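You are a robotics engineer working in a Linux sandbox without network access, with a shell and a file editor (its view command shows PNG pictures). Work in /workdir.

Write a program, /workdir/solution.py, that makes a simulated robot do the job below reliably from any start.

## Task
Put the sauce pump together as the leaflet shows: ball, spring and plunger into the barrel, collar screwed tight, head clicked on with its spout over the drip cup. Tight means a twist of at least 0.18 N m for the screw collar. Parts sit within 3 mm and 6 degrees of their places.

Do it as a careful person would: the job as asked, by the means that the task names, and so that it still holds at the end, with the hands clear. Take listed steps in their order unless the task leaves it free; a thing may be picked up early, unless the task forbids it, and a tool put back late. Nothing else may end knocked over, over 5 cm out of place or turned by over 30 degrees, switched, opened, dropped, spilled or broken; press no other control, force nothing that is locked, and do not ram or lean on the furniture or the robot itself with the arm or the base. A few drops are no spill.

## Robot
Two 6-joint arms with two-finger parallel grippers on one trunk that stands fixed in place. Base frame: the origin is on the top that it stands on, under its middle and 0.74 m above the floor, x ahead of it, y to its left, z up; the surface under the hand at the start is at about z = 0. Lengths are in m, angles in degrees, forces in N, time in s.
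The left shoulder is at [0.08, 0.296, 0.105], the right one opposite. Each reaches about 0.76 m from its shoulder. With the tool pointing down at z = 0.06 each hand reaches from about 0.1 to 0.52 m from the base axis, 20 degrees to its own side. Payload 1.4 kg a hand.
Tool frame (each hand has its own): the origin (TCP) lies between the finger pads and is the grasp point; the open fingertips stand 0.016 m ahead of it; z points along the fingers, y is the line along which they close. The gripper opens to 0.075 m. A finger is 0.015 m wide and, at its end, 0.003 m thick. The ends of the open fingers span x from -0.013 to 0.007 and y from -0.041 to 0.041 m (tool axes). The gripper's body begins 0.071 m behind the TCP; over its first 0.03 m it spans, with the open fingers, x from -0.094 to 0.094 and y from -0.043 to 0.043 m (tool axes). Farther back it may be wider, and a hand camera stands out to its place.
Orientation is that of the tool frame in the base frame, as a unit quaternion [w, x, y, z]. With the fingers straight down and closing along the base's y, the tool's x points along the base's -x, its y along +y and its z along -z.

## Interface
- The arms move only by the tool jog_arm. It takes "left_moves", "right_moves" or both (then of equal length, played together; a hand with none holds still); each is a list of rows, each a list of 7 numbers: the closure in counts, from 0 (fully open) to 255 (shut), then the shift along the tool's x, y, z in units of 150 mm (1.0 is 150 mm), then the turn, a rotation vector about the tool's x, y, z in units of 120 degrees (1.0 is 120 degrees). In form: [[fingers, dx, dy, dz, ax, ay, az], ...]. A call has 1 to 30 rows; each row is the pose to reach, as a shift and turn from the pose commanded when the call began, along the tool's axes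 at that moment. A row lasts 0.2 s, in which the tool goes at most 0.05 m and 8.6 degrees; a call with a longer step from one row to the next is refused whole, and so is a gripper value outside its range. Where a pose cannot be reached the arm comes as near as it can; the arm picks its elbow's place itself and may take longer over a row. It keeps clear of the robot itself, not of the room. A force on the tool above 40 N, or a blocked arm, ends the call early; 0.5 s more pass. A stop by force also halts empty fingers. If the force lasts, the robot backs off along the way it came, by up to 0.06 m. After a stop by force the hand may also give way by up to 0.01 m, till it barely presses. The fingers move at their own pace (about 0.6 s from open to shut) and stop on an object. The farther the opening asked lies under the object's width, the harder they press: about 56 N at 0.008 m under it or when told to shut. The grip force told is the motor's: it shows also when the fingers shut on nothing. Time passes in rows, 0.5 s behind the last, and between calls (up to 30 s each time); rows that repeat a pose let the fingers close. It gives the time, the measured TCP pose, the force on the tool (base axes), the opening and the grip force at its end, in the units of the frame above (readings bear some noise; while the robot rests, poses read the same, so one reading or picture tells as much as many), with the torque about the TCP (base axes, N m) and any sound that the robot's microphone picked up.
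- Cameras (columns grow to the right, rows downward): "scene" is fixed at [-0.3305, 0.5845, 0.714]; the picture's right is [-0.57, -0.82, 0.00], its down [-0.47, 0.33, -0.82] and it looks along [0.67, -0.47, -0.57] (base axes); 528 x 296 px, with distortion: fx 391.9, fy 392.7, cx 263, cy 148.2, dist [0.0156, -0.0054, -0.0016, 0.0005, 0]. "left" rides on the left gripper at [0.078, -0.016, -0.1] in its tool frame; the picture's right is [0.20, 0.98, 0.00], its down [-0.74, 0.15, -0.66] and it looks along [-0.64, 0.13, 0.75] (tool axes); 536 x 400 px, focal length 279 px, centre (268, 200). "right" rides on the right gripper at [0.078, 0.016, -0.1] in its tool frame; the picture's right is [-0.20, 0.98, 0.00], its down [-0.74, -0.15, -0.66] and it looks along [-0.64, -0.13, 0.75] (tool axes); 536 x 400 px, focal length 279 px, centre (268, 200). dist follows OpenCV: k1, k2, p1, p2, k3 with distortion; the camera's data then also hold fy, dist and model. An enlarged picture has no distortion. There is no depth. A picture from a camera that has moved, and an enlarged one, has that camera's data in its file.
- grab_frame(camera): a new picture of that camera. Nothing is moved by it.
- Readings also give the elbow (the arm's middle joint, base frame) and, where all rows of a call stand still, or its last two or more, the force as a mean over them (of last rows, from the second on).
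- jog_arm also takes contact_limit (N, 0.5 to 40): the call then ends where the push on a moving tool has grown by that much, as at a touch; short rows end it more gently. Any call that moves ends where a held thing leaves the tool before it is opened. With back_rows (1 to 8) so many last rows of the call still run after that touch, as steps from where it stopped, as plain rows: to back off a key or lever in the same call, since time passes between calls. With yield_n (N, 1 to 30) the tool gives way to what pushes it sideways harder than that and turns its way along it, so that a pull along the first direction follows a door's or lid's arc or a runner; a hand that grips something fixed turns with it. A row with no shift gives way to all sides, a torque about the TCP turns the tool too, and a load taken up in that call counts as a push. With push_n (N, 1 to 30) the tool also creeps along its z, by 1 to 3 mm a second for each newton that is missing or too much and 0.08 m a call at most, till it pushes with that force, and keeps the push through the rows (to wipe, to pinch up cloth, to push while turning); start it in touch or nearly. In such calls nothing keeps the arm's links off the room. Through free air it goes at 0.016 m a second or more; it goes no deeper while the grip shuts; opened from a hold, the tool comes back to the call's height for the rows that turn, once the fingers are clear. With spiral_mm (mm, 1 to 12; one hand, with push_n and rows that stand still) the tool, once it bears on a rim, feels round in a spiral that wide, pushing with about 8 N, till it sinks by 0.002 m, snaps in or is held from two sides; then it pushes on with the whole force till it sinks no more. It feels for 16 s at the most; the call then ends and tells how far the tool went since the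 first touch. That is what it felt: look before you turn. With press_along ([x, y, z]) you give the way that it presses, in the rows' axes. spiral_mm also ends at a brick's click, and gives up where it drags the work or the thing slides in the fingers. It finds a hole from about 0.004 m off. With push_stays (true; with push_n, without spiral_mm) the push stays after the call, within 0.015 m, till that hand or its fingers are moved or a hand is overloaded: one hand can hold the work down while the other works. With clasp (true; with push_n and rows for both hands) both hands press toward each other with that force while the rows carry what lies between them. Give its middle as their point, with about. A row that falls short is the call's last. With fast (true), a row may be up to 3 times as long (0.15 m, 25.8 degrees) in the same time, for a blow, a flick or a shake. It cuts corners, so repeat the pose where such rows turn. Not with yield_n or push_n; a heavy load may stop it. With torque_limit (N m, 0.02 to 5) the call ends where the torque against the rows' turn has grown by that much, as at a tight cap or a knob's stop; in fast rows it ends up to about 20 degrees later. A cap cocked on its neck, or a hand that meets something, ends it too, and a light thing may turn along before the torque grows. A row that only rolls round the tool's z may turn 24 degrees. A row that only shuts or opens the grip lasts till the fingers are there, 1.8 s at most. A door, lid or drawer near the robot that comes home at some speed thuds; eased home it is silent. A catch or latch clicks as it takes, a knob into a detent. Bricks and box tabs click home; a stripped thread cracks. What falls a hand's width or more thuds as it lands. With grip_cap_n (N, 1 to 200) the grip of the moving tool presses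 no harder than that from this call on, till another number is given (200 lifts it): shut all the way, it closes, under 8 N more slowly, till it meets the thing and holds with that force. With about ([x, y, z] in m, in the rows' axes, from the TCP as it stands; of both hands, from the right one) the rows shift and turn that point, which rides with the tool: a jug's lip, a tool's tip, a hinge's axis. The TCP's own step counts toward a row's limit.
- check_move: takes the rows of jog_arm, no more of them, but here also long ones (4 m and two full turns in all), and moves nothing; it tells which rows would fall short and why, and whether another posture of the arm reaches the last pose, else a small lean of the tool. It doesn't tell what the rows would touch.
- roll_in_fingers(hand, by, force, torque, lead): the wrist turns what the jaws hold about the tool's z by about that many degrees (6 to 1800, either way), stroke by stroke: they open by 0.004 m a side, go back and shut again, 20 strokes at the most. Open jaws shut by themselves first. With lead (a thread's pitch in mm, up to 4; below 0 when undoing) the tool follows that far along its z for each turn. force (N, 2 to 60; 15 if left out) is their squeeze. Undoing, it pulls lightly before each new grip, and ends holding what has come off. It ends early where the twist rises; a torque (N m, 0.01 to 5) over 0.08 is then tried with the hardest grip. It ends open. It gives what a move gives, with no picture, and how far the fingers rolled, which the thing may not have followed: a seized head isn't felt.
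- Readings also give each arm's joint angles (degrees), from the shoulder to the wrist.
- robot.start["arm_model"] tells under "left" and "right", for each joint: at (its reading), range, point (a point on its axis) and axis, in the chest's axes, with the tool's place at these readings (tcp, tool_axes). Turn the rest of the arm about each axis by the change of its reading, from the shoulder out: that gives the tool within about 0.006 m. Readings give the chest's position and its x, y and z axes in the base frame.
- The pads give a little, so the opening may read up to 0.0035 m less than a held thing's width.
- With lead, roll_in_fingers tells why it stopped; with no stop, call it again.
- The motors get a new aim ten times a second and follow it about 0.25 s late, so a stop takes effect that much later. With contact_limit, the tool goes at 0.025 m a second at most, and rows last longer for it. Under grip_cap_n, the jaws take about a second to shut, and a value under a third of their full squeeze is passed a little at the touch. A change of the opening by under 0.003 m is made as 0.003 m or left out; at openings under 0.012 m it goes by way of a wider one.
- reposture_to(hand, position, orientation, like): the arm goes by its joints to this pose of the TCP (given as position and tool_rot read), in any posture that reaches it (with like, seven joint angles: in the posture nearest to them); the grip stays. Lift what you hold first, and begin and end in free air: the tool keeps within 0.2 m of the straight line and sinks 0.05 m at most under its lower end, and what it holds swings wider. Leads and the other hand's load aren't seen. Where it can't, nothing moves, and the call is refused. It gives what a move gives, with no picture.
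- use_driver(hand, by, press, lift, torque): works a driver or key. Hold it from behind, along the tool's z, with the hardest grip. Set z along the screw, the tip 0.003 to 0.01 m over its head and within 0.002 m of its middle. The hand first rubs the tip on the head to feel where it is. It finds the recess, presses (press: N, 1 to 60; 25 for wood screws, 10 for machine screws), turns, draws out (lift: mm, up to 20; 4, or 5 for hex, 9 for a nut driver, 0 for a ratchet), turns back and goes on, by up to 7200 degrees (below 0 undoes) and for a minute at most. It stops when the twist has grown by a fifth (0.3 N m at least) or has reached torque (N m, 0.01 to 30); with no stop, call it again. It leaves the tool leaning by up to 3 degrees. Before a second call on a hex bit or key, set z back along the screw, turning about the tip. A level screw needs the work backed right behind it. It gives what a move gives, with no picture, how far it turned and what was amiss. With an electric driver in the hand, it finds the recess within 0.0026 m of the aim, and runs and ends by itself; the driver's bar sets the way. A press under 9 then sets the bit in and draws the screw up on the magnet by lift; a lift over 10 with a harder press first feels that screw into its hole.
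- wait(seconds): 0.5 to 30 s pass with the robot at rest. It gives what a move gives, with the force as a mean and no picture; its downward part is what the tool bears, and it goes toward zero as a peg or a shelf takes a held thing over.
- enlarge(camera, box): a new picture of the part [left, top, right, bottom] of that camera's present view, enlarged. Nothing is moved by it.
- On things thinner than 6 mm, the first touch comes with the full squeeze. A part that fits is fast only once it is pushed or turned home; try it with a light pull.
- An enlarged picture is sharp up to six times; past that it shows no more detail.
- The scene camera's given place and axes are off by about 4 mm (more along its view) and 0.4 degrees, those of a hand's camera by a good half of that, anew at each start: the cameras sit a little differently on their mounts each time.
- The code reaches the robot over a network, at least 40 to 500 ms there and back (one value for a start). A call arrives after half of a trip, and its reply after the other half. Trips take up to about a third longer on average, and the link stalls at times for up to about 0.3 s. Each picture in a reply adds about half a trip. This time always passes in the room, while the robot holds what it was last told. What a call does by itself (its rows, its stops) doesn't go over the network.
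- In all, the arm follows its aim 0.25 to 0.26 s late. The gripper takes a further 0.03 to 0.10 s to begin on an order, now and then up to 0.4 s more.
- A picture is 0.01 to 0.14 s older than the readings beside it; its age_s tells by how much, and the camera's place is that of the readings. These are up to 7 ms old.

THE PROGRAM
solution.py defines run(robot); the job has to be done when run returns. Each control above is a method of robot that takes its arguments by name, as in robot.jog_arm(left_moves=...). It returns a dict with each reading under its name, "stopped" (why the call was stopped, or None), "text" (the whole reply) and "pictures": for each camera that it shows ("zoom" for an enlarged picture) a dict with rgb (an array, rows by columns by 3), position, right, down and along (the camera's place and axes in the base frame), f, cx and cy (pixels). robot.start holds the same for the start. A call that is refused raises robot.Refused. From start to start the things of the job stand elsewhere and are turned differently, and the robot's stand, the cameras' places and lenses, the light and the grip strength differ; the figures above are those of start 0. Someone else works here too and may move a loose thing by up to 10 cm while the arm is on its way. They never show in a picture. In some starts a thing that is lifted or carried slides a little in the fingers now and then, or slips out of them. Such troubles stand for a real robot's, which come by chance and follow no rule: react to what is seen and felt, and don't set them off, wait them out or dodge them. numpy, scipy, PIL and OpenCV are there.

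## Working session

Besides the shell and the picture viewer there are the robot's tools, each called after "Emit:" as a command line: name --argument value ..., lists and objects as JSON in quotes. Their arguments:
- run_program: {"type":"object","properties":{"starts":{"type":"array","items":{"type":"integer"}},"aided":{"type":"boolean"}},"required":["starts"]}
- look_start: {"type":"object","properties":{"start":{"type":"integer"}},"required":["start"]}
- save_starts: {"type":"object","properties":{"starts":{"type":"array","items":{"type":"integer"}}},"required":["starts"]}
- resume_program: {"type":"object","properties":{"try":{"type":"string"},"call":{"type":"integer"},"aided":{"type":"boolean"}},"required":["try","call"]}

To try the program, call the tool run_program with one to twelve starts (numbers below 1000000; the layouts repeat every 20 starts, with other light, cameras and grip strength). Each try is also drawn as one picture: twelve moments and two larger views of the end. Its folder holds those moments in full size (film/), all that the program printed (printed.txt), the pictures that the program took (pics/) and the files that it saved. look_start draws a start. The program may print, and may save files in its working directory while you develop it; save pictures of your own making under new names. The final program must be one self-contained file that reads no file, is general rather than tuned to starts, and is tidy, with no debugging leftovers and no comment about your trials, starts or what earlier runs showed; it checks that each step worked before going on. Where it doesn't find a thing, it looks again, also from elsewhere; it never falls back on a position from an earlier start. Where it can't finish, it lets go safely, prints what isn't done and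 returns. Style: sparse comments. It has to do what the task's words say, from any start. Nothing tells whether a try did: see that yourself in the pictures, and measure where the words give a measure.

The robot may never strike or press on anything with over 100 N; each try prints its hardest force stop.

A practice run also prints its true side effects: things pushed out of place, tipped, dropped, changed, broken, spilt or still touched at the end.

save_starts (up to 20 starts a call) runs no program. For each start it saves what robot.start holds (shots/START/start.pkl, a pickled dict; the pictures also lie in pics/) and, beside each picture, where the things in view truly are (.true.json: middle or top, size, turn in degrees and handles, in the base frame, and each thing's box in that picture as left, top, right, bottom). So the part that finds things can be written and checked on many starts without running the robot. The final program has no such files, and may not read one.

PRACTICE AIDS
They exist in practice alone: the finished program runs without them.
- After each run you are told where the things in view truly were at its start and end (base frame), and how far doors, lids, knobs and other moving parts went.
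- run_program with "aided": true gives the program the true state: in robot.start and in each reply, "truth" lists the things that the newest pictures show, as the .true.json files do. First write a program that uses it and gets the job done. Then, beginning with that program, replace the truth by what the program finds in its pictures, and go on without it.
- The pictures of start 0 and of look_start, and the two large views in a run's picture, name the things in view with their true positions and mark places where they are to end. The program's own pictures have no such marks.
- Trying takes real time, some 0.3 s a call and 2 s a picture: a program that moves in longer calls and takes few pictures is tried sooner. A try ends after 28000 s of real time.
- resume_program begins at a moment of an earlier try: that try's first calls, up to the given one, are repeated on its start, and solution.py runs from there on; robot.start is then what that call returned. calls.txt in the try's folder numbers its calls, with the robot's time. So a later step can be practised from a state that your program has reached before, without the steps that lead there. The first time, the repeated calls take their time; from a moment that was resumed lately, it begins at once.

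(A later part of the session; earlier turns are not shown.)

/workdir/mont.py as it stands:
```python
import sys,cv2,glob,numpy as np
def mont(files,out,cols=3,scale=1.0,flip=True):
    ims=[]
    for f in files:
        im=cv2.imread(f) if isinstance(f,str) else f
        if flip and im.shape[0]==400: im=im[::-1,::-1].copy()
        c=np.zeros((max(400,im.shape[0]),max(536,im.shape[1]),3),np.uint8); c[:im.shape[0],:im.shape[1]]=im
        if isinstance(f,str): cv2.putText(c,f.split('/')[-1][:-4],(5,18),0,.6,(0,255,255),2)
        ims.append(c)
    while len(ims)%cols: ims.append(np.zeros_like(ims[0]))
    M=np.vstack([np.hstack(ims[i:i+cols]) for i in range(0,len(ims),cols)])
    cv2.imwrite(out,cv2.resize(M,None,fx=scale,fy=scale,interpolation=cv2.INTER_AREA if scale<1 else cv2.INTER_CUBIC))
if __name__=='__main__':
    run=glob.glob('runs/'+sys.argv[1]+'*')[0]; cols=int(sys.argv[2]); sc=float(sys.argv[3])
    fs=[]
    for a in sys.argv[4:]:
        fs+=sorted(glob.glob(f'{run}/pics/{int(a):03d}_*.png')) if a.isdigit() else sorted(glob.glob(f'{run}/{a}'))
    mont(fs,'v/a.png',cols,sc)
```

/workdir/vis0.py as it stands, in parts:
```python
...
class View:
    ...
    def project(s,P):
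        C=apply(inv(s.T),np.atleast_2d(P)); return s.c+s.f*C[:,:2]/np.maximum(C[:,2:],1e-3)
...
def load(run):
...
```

Emit:
run_program --starts '[10,11,12,13,14,15,16,17,18,19]' --aided true

```text
start 10: the program ran to its end; ended at 36 s after 30 calls; force stops 0; side effects: none; picture: runs/007_start10/film.png
truly, at the start (base frame, m): sauce pump jar middle [0.289, 0.132, 0.054], turned -90.0 degrees; square pump lid middle [0.189, 0.379, 0.026], turned -170.0 degrees; pump barrel middle [0.36, 0.226, 0.061], turned -86.0 degrees; pump spring middle [0.366, 0.011, 0.039], turned -93.0 degrees; pump plunger middle [0.325, 0.382, 0.078], turned -90.0 degrees; portion ring middle [0.142, -0.086, 0.012], turned 112.0 degrees; drip cup middle [0.14, -0.014, 0.022], turned 32.0 degrees; screw collar middle [0.285, 0.004, 0.027], turned -175.0 degrees; spout head middle [0.239, -0.086, 0.022], turned -89.0 degrees; left pump board middle [0.265, 0.34, 0.02], turned -90.0 degrees; napkin middle [0.349, -0.429, 0.021], its own corners [[0.47, -0.415, 0.001], [0.412, -0.496, 0.001], [0.216, -0.447, 0.001], [0.371, -0.335, 0.015]], 26% lying open; sauce pump leaflet middle [0.53, 0.41, 0.133], turned -94.0 degrees; right pump board middle [0.263, -0.041, 0.016], turned -89.0 degrees
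truly, at the end (base frame, m): sauce pump jar middle [0.289, 0.132, 0.054], turned -90.0 degrees; square pump lid middle [0.189, 0.379, 0.026], turned -170.0 degrees; pump barrel middle [0.36, 0.226, 0.061], turned -86.0 degrees; valve ball middle [0.343, -0.039, 0.027], turned -89.0 degrees; pump spring middle [0.366, 0.011, 0.039], turned -93.0 degrees; pump plunger middle [0.325, 0.382, 0.078], turned -90.0 degrees; portion ring middle [0.142, -0.086, 0.012], turned 112.0 degrees; drip cup middle [0.14, -0.014, 0.022], turned 32.0 degrees; screw collar middle [0.285, 0.004, 0.027], turned -175.0 degrees; spout head middle [0.239, -0.086, 0.022], turned -89.0 degrees; left pump board middle [0.265, 0.34, 0.02], turned -90.0 degrees; napkin middle [0.349, -0.429, 0.021], its own corners [[0.47, -0.415, 0.001], [0.412, -0.496, 0.001], [0.216, -0.447, 0.001], [0.371, -0.335, 0.015]], 26% lying open; right pump board middle [0.263, -0.041, 0.016], turned -89.0 degrees; sauce pump leaflet middle [0.53, 0.41, 0.133], turned -94.0 degrees

start 11: the program ran to its end; ended at 33 s after 30 calls; force stops 0; side effects: none; picture: runs/007_start11/film.png
truly, at the start (base frame, m): sauce pump jar middle [0.317, 0.022, 0.054], turned -92.0 degrees; square pump lid middle [0.229, 0.184, 0.026], turned -84.0 degrees; pump barrel middle [0.417, 0.162, 0.069], turned -108.0 degrees; valve ball middle [0.408, -0.203, 0.027], turned -92.0 degrees; pump spring middle [0.37, -0.161, 0.039], turned 164.0 degrees; pump plunger middle [0.375, 0.232, 0.078], turned -90.0 degrees; portion ring middle [0.43, -0.273, 0.015], turned 14.0 degrees; screw collar middle [0.342, -0.283, 0.027], turned 46.0 degrees; spout head middle [0.228, -0.263, 0.013], turned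 50.0 degrees; left pump board middle [0.315, 0.19, 0.02], turned -90.0 degrees; right pump board middle [0.328, -0.199, 0.016], turned -92.0 degrees; sauce pump leaflet middle [0.579, 0.254, 0.133], turned -85.0 degrees; napkin middle [0.399, -0.579, 0.021], its own corners [[0.52, -0.565, 0.001], [0.462, -0.646, 0.001], [0.266, -0.597, 0.001], [0.421, -0.485, 0.015]], 26% lying open
truly, at the end (base frame, m): sauce pump jar middle [0.317, 0.022, 0.054], turned -92.0 degrees; square pump lid middle [0.229, 0.184, 0.026], turned -84.0 degrees; pump barrel middle [0.417, 0.162, 0.069], turned -108.0 degrees; valve ball middle [0.408, -0.203, 0.027], turned -92.0 degrees; pump spring middle [0.37, -0.161, 0.039], turned 164.0 degrees; pump plunger middle [0.375, 0.232, 0.078], turned -90.0 degrees; portion ring middle [0.43, -0.273, 0.015], turned 14.0 degrees; drip cup middle [0.236, -0.153, 0.024], turned -4.0 degrees; screw collar middle [0.342, -0.283, 0.027], turned 46.0 degrees; spout head middle [0.228, -0.263, 0.013], turned 50.0 degrees; left pump board middle [0.315, 0.19, 0.02], turned -90.0 degrees; right pump board middle [0.328, -0.199, 0.016], turned -92.0 degrees; sauce pump leaflet middle [0.579, 0.254, 0.133], turned -85.0 degrees; napkin middle [0.399, -0.579, 0.021], its own corners [[0.52, -0.565, 0.001], [0.462, -0.646, 0.001], [0.266, -0.597, 0.001], [0.421, -0.485, 0.015]], 26% lying open

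start 12: the program ran to its end; ended at 45 s after 30 calls; force stops 0; side effects: none; picture: runs/007_start12/film.png
truly, at the start (base frame, m): sauce pump jar middle [0.255, 0.0, 0.054], turned -90.0 degrees; square pump lid middle [0.191, 0.157, 0.026], turned 150.0 degrees; pump barrel middle [0.325, 0.148, 0.071], turned -90.0 degrees; valve ball middle [0.345, -0.19, 0.027], turned -90.0 degrees; pump spring middle [0.393, -0.101, 0.03], turned -52.0 degrees; pump plunger middle [0.325, 0.232, 0.078], turned -90.0 degrees; portion ring middle [0.376, -0.267, 0.015], turned 65.0 degrees; drip cup middle [0.156, -0.129, 0.024], turned -155.0 degrees; screw collar middle [0.312, -0.132, 0.027], turned 30.0 degrees; spout head middle [0.226, -0.26, 0.016], turned -155.0 degrees; sauce pump leaflet middle [0.533, 0.299, 0.133], turned -92.0 degrees; left pump board middle [0.265, 0.19, 0.02], turned -90.0 degrees; right pump board middle [0.265, -0.19, 0.016], turned -90.0 degrees; napkin middle [0.349, -0.579, 0.021], its own corners [[0.47, -0.565, 0.001], [0.412, -0.646, 0.001], [0.216, -0.597, 0.001], [0.371, -0.485, 0.015]], 26% lying open
truly, at the end (base frame, m): sauce pump jar middle [0.255, 0.0, 0.054], turned -90.0 degrees; square pump lid middle [0.191, 0.157, 0.026], turned 150.0 degrees; pump barrel middle [0.325, 0.148, 0.071], turned -90.0 degrees; valve ball middle [0.345, -0.19, 0.027], turned -90.0 degrees; pump spring middle [0.393, -0.101, 0.03], turned -52.0 degrees; pump plunger middle [0.325, 0.232, 0.078], turned -90.0 degrees; portion ring middle [0.376, -0.267, 0.015], turned 65.0 degrees; drip cup middle [0.156, -0.129, 0.024], turned -155.0 degrees; screw collar middle [0.312, -0.132, 0.027], turned 30.0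 degrees; spout head middle [0.226, -0.26, 0.016], turned -155.0 degrees; left pump board middle [0.265, 0.19, 0.02], turned -90.0 degrees; right pump board middle [0.265, -0.19, 0.016], turned -90.0 degrees; sauce pump leaflet middle [0.533, 0.299, 0.133], turned -92.0 degrees; napkin middle [0.349, -0.579, 0.021], its own corners [[0.47, -0.565, 0.001], [0.412, -0.646, 0.001], [0.216, -0.597, 0.001], [0.371, -0.485, 0.015]], 26% lying open

start 13: the program ran to its end; ended at 35 s after 30 calls; force stops 0; side effects: none; picture: runs/007_start13/film.png
truly, at the start (base frame, m): sauce pump jar middle [0.308, 0.053, 0.054], turned -89.0 degrees; square pump lid middle [0.225, 0.214, 0.026], turned 46.0 degrees; pump barrel middle [0.377, 0.202, 0.071], turned -89.0 degrees; valve ball middle [0.395, -0.14, 0.027], turned -90.0 degrees; pump spring middle [0.295, -0.132, 0.039], turned -116.0 degrees; pump plunger middle [0.375, 0.286, 0.078], turned -89.0 degrees; portion ring middle [0.437, -0.137, 0.012], turned -93.0 degrees; drip cup middle [0.243, -0.1, 0.024], turned -90.0 degrees; screw collar middle [0.406, -0.234, 0.025], turned 48.0 degrees; spout head middle [0.29, -0.185, 0.022], turned -90.0 degrees; left pump board middle [0.316, 0.242, 0.02], turned -89.0 degrees; sauce pump leaflet middle [0.581, 0.319, 0.133], turned -94.0 degrees; right pump board middle [0.315, -0.14, 0.016], turned -90.0 degrees; napkin middle [0.399, -0.529, 0.021], its own corners [[0.52, -0.515, 0.001], [0.462, -0.596, 0.001], [0.266, -0.547, 0.001], [0.421, -0.435, 0.015]], 26% lying open
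truly, at the end (base frame, m): sauce pump jar middle [0.308, 0.053, 0.054], turned -89.0 degrees; square pump lid middle [0.225, 0.214, 0.026], turned 46.0 degrees; pump barrel middle [0.377, 0.202, 0.071], turned -89.0 degrees; valve ball middle [0.395, -0.14, 0.027], turned -90.0 degrees; pump spring middle [0.295, -0.132, 0.039], turned -116.0 degrees; pump plunger middle [0.375, 0.286, 0.078], turned -89.0 degrees; portion ring middle [0.437, -0.137, 0.012], turned -93.0 degrees; drip cup middle [0.243, -0.1, 0.024], turned -90.0 degrees; screw collar middle [0.406, -0.234, 0.025], turned 48.0 degrees; spout head middle [0.29, -0.185, 0.022], turned -90.0 degrees; left pump board middle [0.316, 0.242, 0.02], turned -89.0 degrees; right pump board middle [0.315, -0.14, 0.016], turned -90.0 degrees; sauce pump leaflet middle [0.581, 0.319, 0.133], turned -94.0 degrees; napkin middle [0.399, -0.529, 0.021], its own corners [[0.52, -0.515, 0.001], [0.462, -0.596, 0.001], [0.266, -0.547, 0.001], [0.421, -0.435, 0.015]], 26% lying open

start 14: the program ran to its end; ended at 37 s after 30 calls; force stops 0; side effects: none; picture: runs/007_start14/film.png
truly, at the start (base frame, m): sauce pump jar middle [0.28, 0.048, 0.054], turned 100.0 degrees; square pump lid middle [0.247, 0.28, 0.026], turned -36.0 degrees; pump barrel middle [0.408, 0.31, 0.069], turned 99.0 degrees; valve ball middle [0.395, -0.14, 0.027], turned -90.0 degrees; pump spring middle [0.469, -0.124, 0.011], turned 94.0 degrees; pump plunger middle [0.366, 0.294, 0.078], turned -84.0 degrees; portion ring middle [0.373, -0.083, 0.015], turned -108.0 degrees; drip cup middle [0.222, -0.102, 0.024], turned 93.0 degrees; screw collar middle [0.308, -0.111, 0.027], turned -68.0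 degrees; spout head middle [0.29, -0.185, 0.022], turned -90.0 degrees; left pump board middle [0.311, 0.245, 0.02], turned -84.0 degrees; sauce pump leaflet middle [0.551, 0.302, 0.133], turned -90.0 degrees; right pump board middle [0.315, -0.14, 0.016], turned -90.0 degrees; napkin middle [0.399, -0.529, 0.021], its own corners [[0.52, -0.515, 0.001], [0.462, -0.596, 0.001], [0.266, -0.547, 0.001], [0.421, -0.435, 0.015]], 26% lying open
truly, at the end (base frame, m): sauce pump jar middle [0.28, 0.048, 0.054], turned 100.0 degrees; square pump lid middle [0.247, 0.28, 0.026], turned -36.0 degrees; pump barrel middle [0.408, 0.31, 0.069], turned 99.0 degrees; valve ball middle [0.395, -0.14, 0.027], turned -90.0 degrees; pump spring middle [0.469, -0.124, 0.011], turned 94.0 degrees; pump plunger middle [0.366, 0.294, 0.078], turned -84.0 degrees; portion ring middle [0.373, -0.083, 0.015], turned -108.0 degrees; drip cup middle [0.222, -0.102, 0.024], turned 93.0 degrees; screw collar middle [0.308, -0.111, 0.027], turned -68.0 degrees; spout head middle [0.29, -0.185, 0.022], turned -90.0 degrees; left pump board middle [0.311, 0.245, 0.02], turned -84.0 degrees; right pump board middle [0.315, -0.14, 0.016], turned -90.0 degrees; sauce pump leaflet middle [0.551, 0.302, 0.133], turned -90.0 degrees; napkin middle [0.399, -0.529, 0.021], its own corners [[0.52, -0.515, 0.001], [0.462, -0.596, 0.001], [0.266, -0.547, 0.001], [0.421, -0.435, 0.015]], 26% lying open

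start 15: the program ran to its end; ended at 32 s after 30 calls; force stops 0; side effects: none; picture: runs/007_start15/film.png
truly, at the start (base frame, m): sauce pump jar middle [0.253, 0.103, 0.054], turned 93.0 degrees; square pump lid middle [0.236, 0.311, 0.026], turned 28.0 degrees; pump barrel middle [0.292, 0.428, 0.017], turned -166.0 degrees; pump spring middle [0.413, -0.054, 0.039], turned -13.0 degrees; pump plunger middle [0.375, 0.323, 0.078], turned -92.0 degrees; portion ring middle [0.198, -0.003, 0.011], turned 60.0 degrees; drip cup middle [0.218, -0.07, 0.024], turned -10.0 degrees; screw collar middle [0.322, -0.036, 0.027], turned 83.0 degrees; spout head middle [0.29, -0.135, 0.022], turned -90.0 degrees; left pump board middle [0.314, 0.282, 0.02], turned -92.0 degrees; sauce pump leaflet middle [0.568, 0.396, 0.133], turned -85.0 degrees; napkin middle [0.399, -0.479, 0.021], its own corners [[0.52, -0.465, 0.001], [0.462, -0.546, 0.001], [0.266, -0.497, 0.001], [0.421, -0.385, 0.015]], 26% lying open; right pump board middle [0.315, -0.09, 0.016], turned -90.0 degrees
truly, at the end (base frame, m): sauce pump jar middle [0.253, 0.103, 0.054], turned 93.0 degrees; square pump lid middle [0.236, 0.311, 0.026], turned 28.0 degrees; pump barrel middle [0.292, 0.428, 0.017], turned -166.0 degrees; valve ball middle [0.395, -0.09, 0.027], turned -90.0 degrees; pump spring middle [0.413, -0.054, 0.039], turned -13.0 degrees; pump plunger middle [0.375, 0.323, 0.078], turned -92.0 degrees; portion ring middle [0.198, -0.003, 0.011], turned 60.0 degrees; drip cup middle [0.218, -0.07, 0.024], turned -10.0 degrees; screw collar middle [0.322, -0.036, 0.027], turned 83.0 degrees; spout head middle [0.29, -0.135, 0.022], turned -90.0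 degrees; left pump board middle [0.314, 0.282, 0.02], turned -92.0 degrees; right pump board middle [0.315, -0.09, 0.016], turned -90.0 degrees; napkin middle [0.399, -0.479, 0.021], its own corners [[0.52, -0.465, 0.001], [0.462, -0.546, 0.001], [0.266, -0.497, 0.001], [0.421, -0.385, 0.015]], 26% lying open; sauce pump leaflet middle [0.568, 0.396, 0.133], turned -85.0 degrees

start 16: the program ran to its end; ended at 34 s after 30 calls; force stops 0; side effects: none; picture: runs/007_start16/film.png
truly, at the start (base frame, m): sauce pump jar middle [0.276, 0.095, 0.054], turned -91.0 degrees; square pump lid middle [0.21, 0.269, 0.026], turned -133.0 degrees; pump barrel middle [0.371, 0.186, 0.062], turned 111.0 degrees; valve ball middle [0.345, -0.09, 0.027], turned -90.0 degrees; pump spring middle [0.294, -0.188, 0.03], turned 77.0 degrees; pump plunger middle [0.317, 0.34, 0.078], turned -89.0 degrees; portion ring middle [0.37, -0.146, 0.015], turned -116.0 degrees; drip cup middle [0.193, -0.05, 0.024], turned -90.0 degrees; screw collar middle [0.273, -0.033, 0.027], turned -175.0 degrees; spout head middle [0.24, -0.135, 0.022], turned -90.0 degrees; left pump board middle [0.258, 0.296, 0.02], turned -89.0 degrees; sauce pump leaflet middle [0.531, 0.396, 0.133], turned -84.0 degrees; napkin middle [0.349, -0.479, 0.021], its own corners [[0.47, -0.465, 0.001], [0.412, -0.546, 0.001], [0.216, -0.497, 0.001], [0.371, -0.385, 0.015]], 26% lying open; right pump board middle [0.265, -0.09, 0.016], turned -90.0 degrees
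truly, at the end (base frame, m): sauce pump jar middle [0.276, 0.095, 0.054], turned -91.0 degrees; square pump lid middle [0.21, 0.269, 0.026], turned -133.0 degrees; pump barrel middle [0.371, 0.186, 0.062], turned 111.0 degrees; valve ball middle [0.345, -0.09, 0.027], turned -90.0 degrees; pump spring middle [0.294, -0.188, 0.03], turned 77.0 degrees; pump plunger middle [0.317, 0.34, 0.078], turned -89.0 degrees; portion ring middle [0.37, -0.146, 0.015], turned -116.0 degrees; drip cup middle [0.193, -0.05, 0.024], turned -90.0 degrees; screw collar middle [0.273, -0.033, 0.027], turned -175.0 degrees; spout head middle [0.24, -0.135, 0.022], turned -90.0 degrees; left pump board middle [0.258, 0.296, 0.02], turned -89.0 degrees; right pump board middle [0.265, -0.09, 0.016], turned -90.0 degrees; napkin middle [0.349, -0.479, 0.021], its own corners [[0.47, -0.465, 0.001], [0.412, -0.546, 0.001], [0.216, -0.497, 0.001], [0.371, -0.385, 0.015]], 26% lying open; sauce pump leaflet middle [0.531, 0.396, 0.133], turned -84.0 degrees

start 17: the program ran to its end; ended at 36 s after 30 calls; force stops 0; side effects: none; picture: runs/007_start17/film.png
truly, at the start (base frame, m): sauce pump jar middle [0.236, 0.044, 0.054], turned -94.0 degrees; square pump lid middle [0.207, 0.215, 0.026], turned 97.0 degrees; pump barrel middle [0.327, 0.195, 0.071], turned -92.0 degrees; pump spring middle [0.425, -0.045, 0.011], turned 94.0 degrees; pump plunger middle [0.329, 0.279, 0.078], turned -92.0 degrees; portion ring middle [0.393, -0.222, 0.006], turned -33.0 degrees; drip cup middle [0.166, -0.115, 0.024], turned -169.0 degrees; screw collar middle [0.289, -0.096, 0.027], turned -98.0 degrees; spout head middle [0.24, -0.185, 0.022], turned -90.0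 degrees; sauce pump leaflet middle [0.512, 0.333, 0.133], turned -87.0 degrees; left pump board middle [0.268, 0.239, 0.02], turned -92.0 degrees; right pump board middle [0.265, -0.14, 0.016], turned -90.0 degrees; napkin middle [0.349, -0.529, 0.021], its own corners [[0.47, -0.515, 0.001], [0.412, -0.596, 0.001], [0.216, -0.547, 0.001], [0.371, -0.435, 0.015]], 26% lying open
truly, at the end (base frame, m): sauce pump jar middle [0.236, 0.044, 0.054], turned -94.0 degrees; square pump lid middle [0.207, 0.215, 0.026], turned 97.0 degrees; pump barrel middle [0.327, 0.195, 0.071], turned -92.0 degrees; valve ball middle [0.345, -0.14, 0.027], turned -90.0 degrees; pump spring middle [0.425, -0.045, 0.011], turned 94.0 degrees; pump plunger middle [0.329, 0.279, 0.078], turned -92.0 degrees; portion ring middle [0.393, -0.222, 0.006], turned -33.0 degrees; drip cup middle [0.166, -0.115, 0.024], turned -169.0 degrees; screw collar middle [0.289, -0.096, 0.027], turned -98.0 degrees; spout head middle [0.24, -0.185, 0.022], turned -90.0 degrees; left pump board middle [0.268, 0.239, 0.02], turned -92.0 degrees; right pump board middle [0.265, -0.14, 0.016], turned -90.0 degrees; sauce pump leaflet middle [0.512, 0.333, 0.133], turned -87.0 degrees; napkin middle [0.349, -0.529, 0.021], its own corners [[0.47, -0.515, 0.001], [0.412, -0.596, 0.001], [0.216, -0.547, 0.001], [0.371, -0.435, 0.015]], 26% lying open

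start 18: the program ran to its end; ended at 41 s after 30 calls; force stops 0; side effects: none; picture: runs/007_start18/film.png
truly, at the start (base frame, m): sauce pump jar middle [0.25, 0.14, 0.054], turned -83.0 degrees; square pump lid middle [0.187, 0.345, 0.026], turned 171.0 degrees; pump barrel middle [0.325, 0.298, 0.071], turned -92.0 degrees; pump plunger middle [0.325, 0.382, 0.078], turned -90.0 degrees; portion ring middle [0.366, -0.138, 0.006], turned -120.0 degrees; drip cup middle [0.19, 0.009, 0.024], turned 6.0 degrees; screw collar middle [0.27, 0.002, 0.027], turned -90.0 degrees; spout head middle [0.24, -0.085, 0.022], turned -90.0 degrees; left pump board middle [0.266, 0.34, 0.02], turned -90.0 degrees; napkin middle [0.349, -0.429, 0.021], its own corners [[0.47, -0.415, 0.001], [0.412, -0.496, 0.001], [0.216, -0.447, 0.001], [0.371, -0.335, 0.015]], 26% lying open; sauce pump leaflet middle [0.501, 0.443, 0.133], turned -88.0 degrees; right pump board middle [0.265, -0.04, 0.016], turned -90.0 degrees
truly, at the end (base frame, m): sauce pump jar middle [0.25, 0.14, 0.054], turned -83.0 degrees; square pump lid middle [0.187, 0.345, 0.026], turned 171.0 degrees; pump barrel middle [0.325, 0.298, 0.071], turned -92.0 degrees; valve ball middle [0.345, -0.04, 0.027], turned -90.0 degrees; pump spring middle [0.417, 0.062, 0.011], turned -80.0 degrees; pump plunger middle [0.325, 0.382, 0.078], turned -90.0 degrees; portion ring middle [0.366, -0.138, 0.006], turned -120.0 degrees; drip cup middle [0.19, 0.009, 0.024], turned 6.0 degrees; screw collar middle [0.27, 0.002, 0.027], turned -90.0 degrees; spout head middle [0.24, -0.085, 0.022], turned -90.0 degrees; left pump board middle [0.266, 0.34, 0.02], turned -90.0 degrees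; napkin middle [0.349, -0.429, 0.021], its own corners [[0.47, -0.415, 0.001], [0.412, -0.496, 0.001], [0.216, -0.447, 0.001], [0.371, -0.335, 0.015]], 26% lying open; sauce pump leaflet middle [0.501, 0.443, 0.133], turned -88.0 degrees; right pump board middle [0.265, -0.04, 0.016], turned -90.0 degrees

start 19: the program ran to its end; ended at 38 s after 30 calls; force stops 0; side effects: none; picture: runs/007_start19/film.png
truly, at the start (base frame, m): sauce pump jar middle [0.263, 0.068, 0.054], turned -92.0 degrees; square pump lid middle [0.222, 0.263, 0.026], turned 92.0 degrees; pump barrel middle [0.364, 0.256, 0.069], turned -158.0 degrees; valve ball middle [0.345, -0.14, 0.027], turned -90.0 degrees; pump spring middle [0.352, -0.042, 0.03], turned -111.0 degrees; pump plunger middle [0.312, 0.305, 0.078], turned -79.0 degrees; portion ring middle [0.307, -0.233, 0.012], turned -90.0 degrees; drip cup middle [0.139, -0.055, 0.021], turned -88.0 degrees; screw collar middle [0.27, -0.098, 0.027], turned -90.0 degrees; spout head middle [0.24, -0.185, 0.022], turned -90.0 degrees; sauce pump leaflet middle [0.518, 0.281, 0.133], turned -94.0 degrees; left pump board middle [0.257, 0.256, 0.02], turned -83.0 degrees; right pump board middle [0.265, -0.14, 0.016], turned -90.0 degrees; napkin middle [0.349, -0.529, 0.021], its own corners [[0.47, -0.515, 0.001], [0.412, -0.596, 0.001], [0.216, -0.547, 0.001], [0.371, -0.435, 0.015]], 26% lying open
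truly, at the end (base frame, m): sauce pump jar middle [0.263, 0.068, 0.054], turned -92.0 degrees; square pump lid middle [0.222, 0.263, 0.026], turned 92.0 degrees; pump barrel middle [0.364, 0.256, 0.069], turned -158.0 degrees; valve ball middle [0.345, -0.14, 0.027], turned -90.0 degrees; pump spring middle [0.352, -0.042, 0.03], turned -111.0 degrees; pump plunger middle [0.312, 0.305, 0.078], turned -79.0 degrees; portion ring middle [0.307, -0.233, 0.012], turned -90.0 degrees; drip cup middle [0.139, -0.055, 0.021], turned -88.0 degrees; screw collar middle [0.27, -0.098, 0.027], turned -90.0 degrees; spout head middle [0.24, -0.185, 0.022], turned -90.0 degrees; left pump board middle [0.257, 0.256, 0.02], turned -83.0 degrees; right pump board middle [0.265, -0.14, 0.016], turned -90.0 degrees; sauce pump leaflet middle [0.518, 0.281, 0.133], turned -94.0 degrees; napkin middle [0.349, -0.529, 0.021], its own corners [[0.47, -0.515, 0.001], [0.412, -0.596, 0.001], [0.216, -0.547, 0.001], [0.371, -0.435, 0.015]], 26% lying open
```

```bash
cd /workdir && python3 - <<'E'
from vis0 import *
import mont
out=[]
for run in(4,5):
    V,log=load(run)
    for k,v in V.items():
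        if v.zoom:
            t=[x for x in log[0][2]['truth']]
            best=min(t,key=lambda x:np.linalg.norm(v.project(np.array(x['centre']))-[268,200]))
            out.append((run,k,v.hand,round(v.f/279,1),best['name'].split()[-1]))
print(out)
E
cat runs/006_start0/pics/004_left.json | head -c 600; python3 -c "
import pickle
l=pickle.load(open('/workdir/runs/006_start0/log.pkl','rb'))
print(l[4][2]['pictures'], l[3][2]['left_tool_rot'], l[3][2]['left_position']); print(l[3][2]['text'][:1500])"
```

```text
[(4, 2, 'scene', 3.3, 'collar'), (4, 3, 'scene', 4.5, 'plunger'), (4, 13, 'right', 5.5, 'collar'), (4, 14, 'right', 2.7, 'head'), (4, 15, 'right', 7.7, 'ball'), (4, 16, 'right', 8.5, 'ring'), (4, 17, 'right', 4.0, 'spring'), (4, 23, 'right', 5.3, 'cup'), (4, 39, 'scene', 2.6, 'collar'), (4, 46, 'scene', 2.7, 'collar'), (4, 56, 'left', 2.5, 'barrel'), (4, 57, 'left', 2.6, 'plunger'), (4, 63, 'left', 2.8, 'lid'), (4, 64, 'left', 5.8, 'lid'), (4, 79, 'left', 2.5, 'barrel'), (4, 80, 'left', 2.4, 'plunger'), (5, 5, 'right', 4.0, 'napkin'), (5, 6, 'right', 4.0, 'collar'), (5, 12, 'right', 4.0, 'collar'), (5, 13, 'right', 4.0, 'collar'), (5, 31, 'left', 2.8, 'napkin'), (5, 33, 'scene', 4.3, 'ring'), (5, 37, 'left', 2.8, 'napkin'), (5, 44, 'left', 3.2, 'ring'), (5, 45, 'left', 4.3, 'jar'), (5, 50, 'left', 2.4, 'jar'), (5, 51, 'left', 7.7, 'jar'), (5, 55, 'left', 4.7, 'barrel'), (5, 56, 'left', 6.8, 'plunger'), (5, 57, 'left', 6.9, 'plunger'), (5, 67, 'left', 4.7, 'lid'), (5, 68, 'left', 9.5, 'lid'), (5, 72, 'left', 8.5, 'plunger'), (5, 73, 'left', 7.6, 'plunger'), (5, 78, 'right', 6.2, 'collar'), (5, 79, 'right', 2.9, 'head'), (5, 80, 'right', 10.3, 'ball'), (5, 81, 'right', 5.3, 'spring'), (5, 82, 'right', 5.9, 'cup'), (5, 86, 'right', 4.2, 'collar'), (5, 87, 'right',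 4.4, 'spring'), (5, 89, 'right', 5.3, 'cup'), (5, 90, 'right', 10.5, 'ring'), (5, 91, 'right', 5.2, 'board'), (5, 92, 'right', 4.5, 'cup'), (5, 96, 'right', 6.0, 'head'), (5, 97, 'right', 4.3, 'ball'), (5, 102, 'right', 2.4, 'barrel'), (5, 103, 'right', 4.9, 'jar')]
{"position": [0.2673, 0.2814, 0.2732], "right": [-0.2033, 0.9786, -0.0323], "down": [0.6043, 0.1513, 0.7823], "along": [0.7704, 0.1395, -0.6221], "f": 279.4, "cx": 268.0, "cy": 200.0, "age_s": 0.027}{'left': {'position': array([0.2673, 0.2814, 0.2732]), 'right': array([-0.2033,  0.9786, -0.0323]), 'down': array([0.6043, 0.1513, 0.7823]), 'along': array([ 0.7704,  0.1395, -0.6221]), 'f': 279.4, 'cx': 268.0, 'cy': 200.0, 'age_s': 0.027}} [0.093, -0.002, 0.996, 0.003] [0.3628, 0.298, 0.189]
time: 4.1
left_position: [0.3628, 0.298, 0.189]
left_tool_rot: [0.093, -0.002, 0.996, 0.003]
left_wrist_force: [2.1, -0.3, 1.1]
left_torque: [0.02, -0.01, 0.08]
left_gripper_width: 0.0749
left_grip_force: 0.1
left_joint angles: [0.5, 8.4, 0.0, 80.0, 81.0, 90.4, 0.7]
left_elbow: [0.118, 0.2989, 0.366]
right_position: [0.3945, -0.2955, 0.184]
right_tool_rot: [0.098, 0.001, 0.995, 0.004]
right_wrist_force: [0.8, -0.5, -1.3]
right_torque: [-0.01, 0.01, 0.01]
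right_gripper_width: 0.0749
right_grip_force: 0.0
right_joint angles: [0.5, 14.8, 0.0, 73.3, 80.5, 89.6, 0.7]
right_elbow: [0.148, -0.2991, 0.3599]
left joints allow a turn about the tool's z of: [120.0, -120.0]
chest position: [-0.0003, 0.0002, 0.105]
chest axes: [[1.0, 0.0, 0.0], [0.0, 1.0, 0.0], [0.0, 0.0, 1.0]]
```

```bash
cd /workdir && python3 mont.py 005 4 0.8 81 87 79 96 82 78 90 57 55 68 50 80
```

```text
(no output)
```

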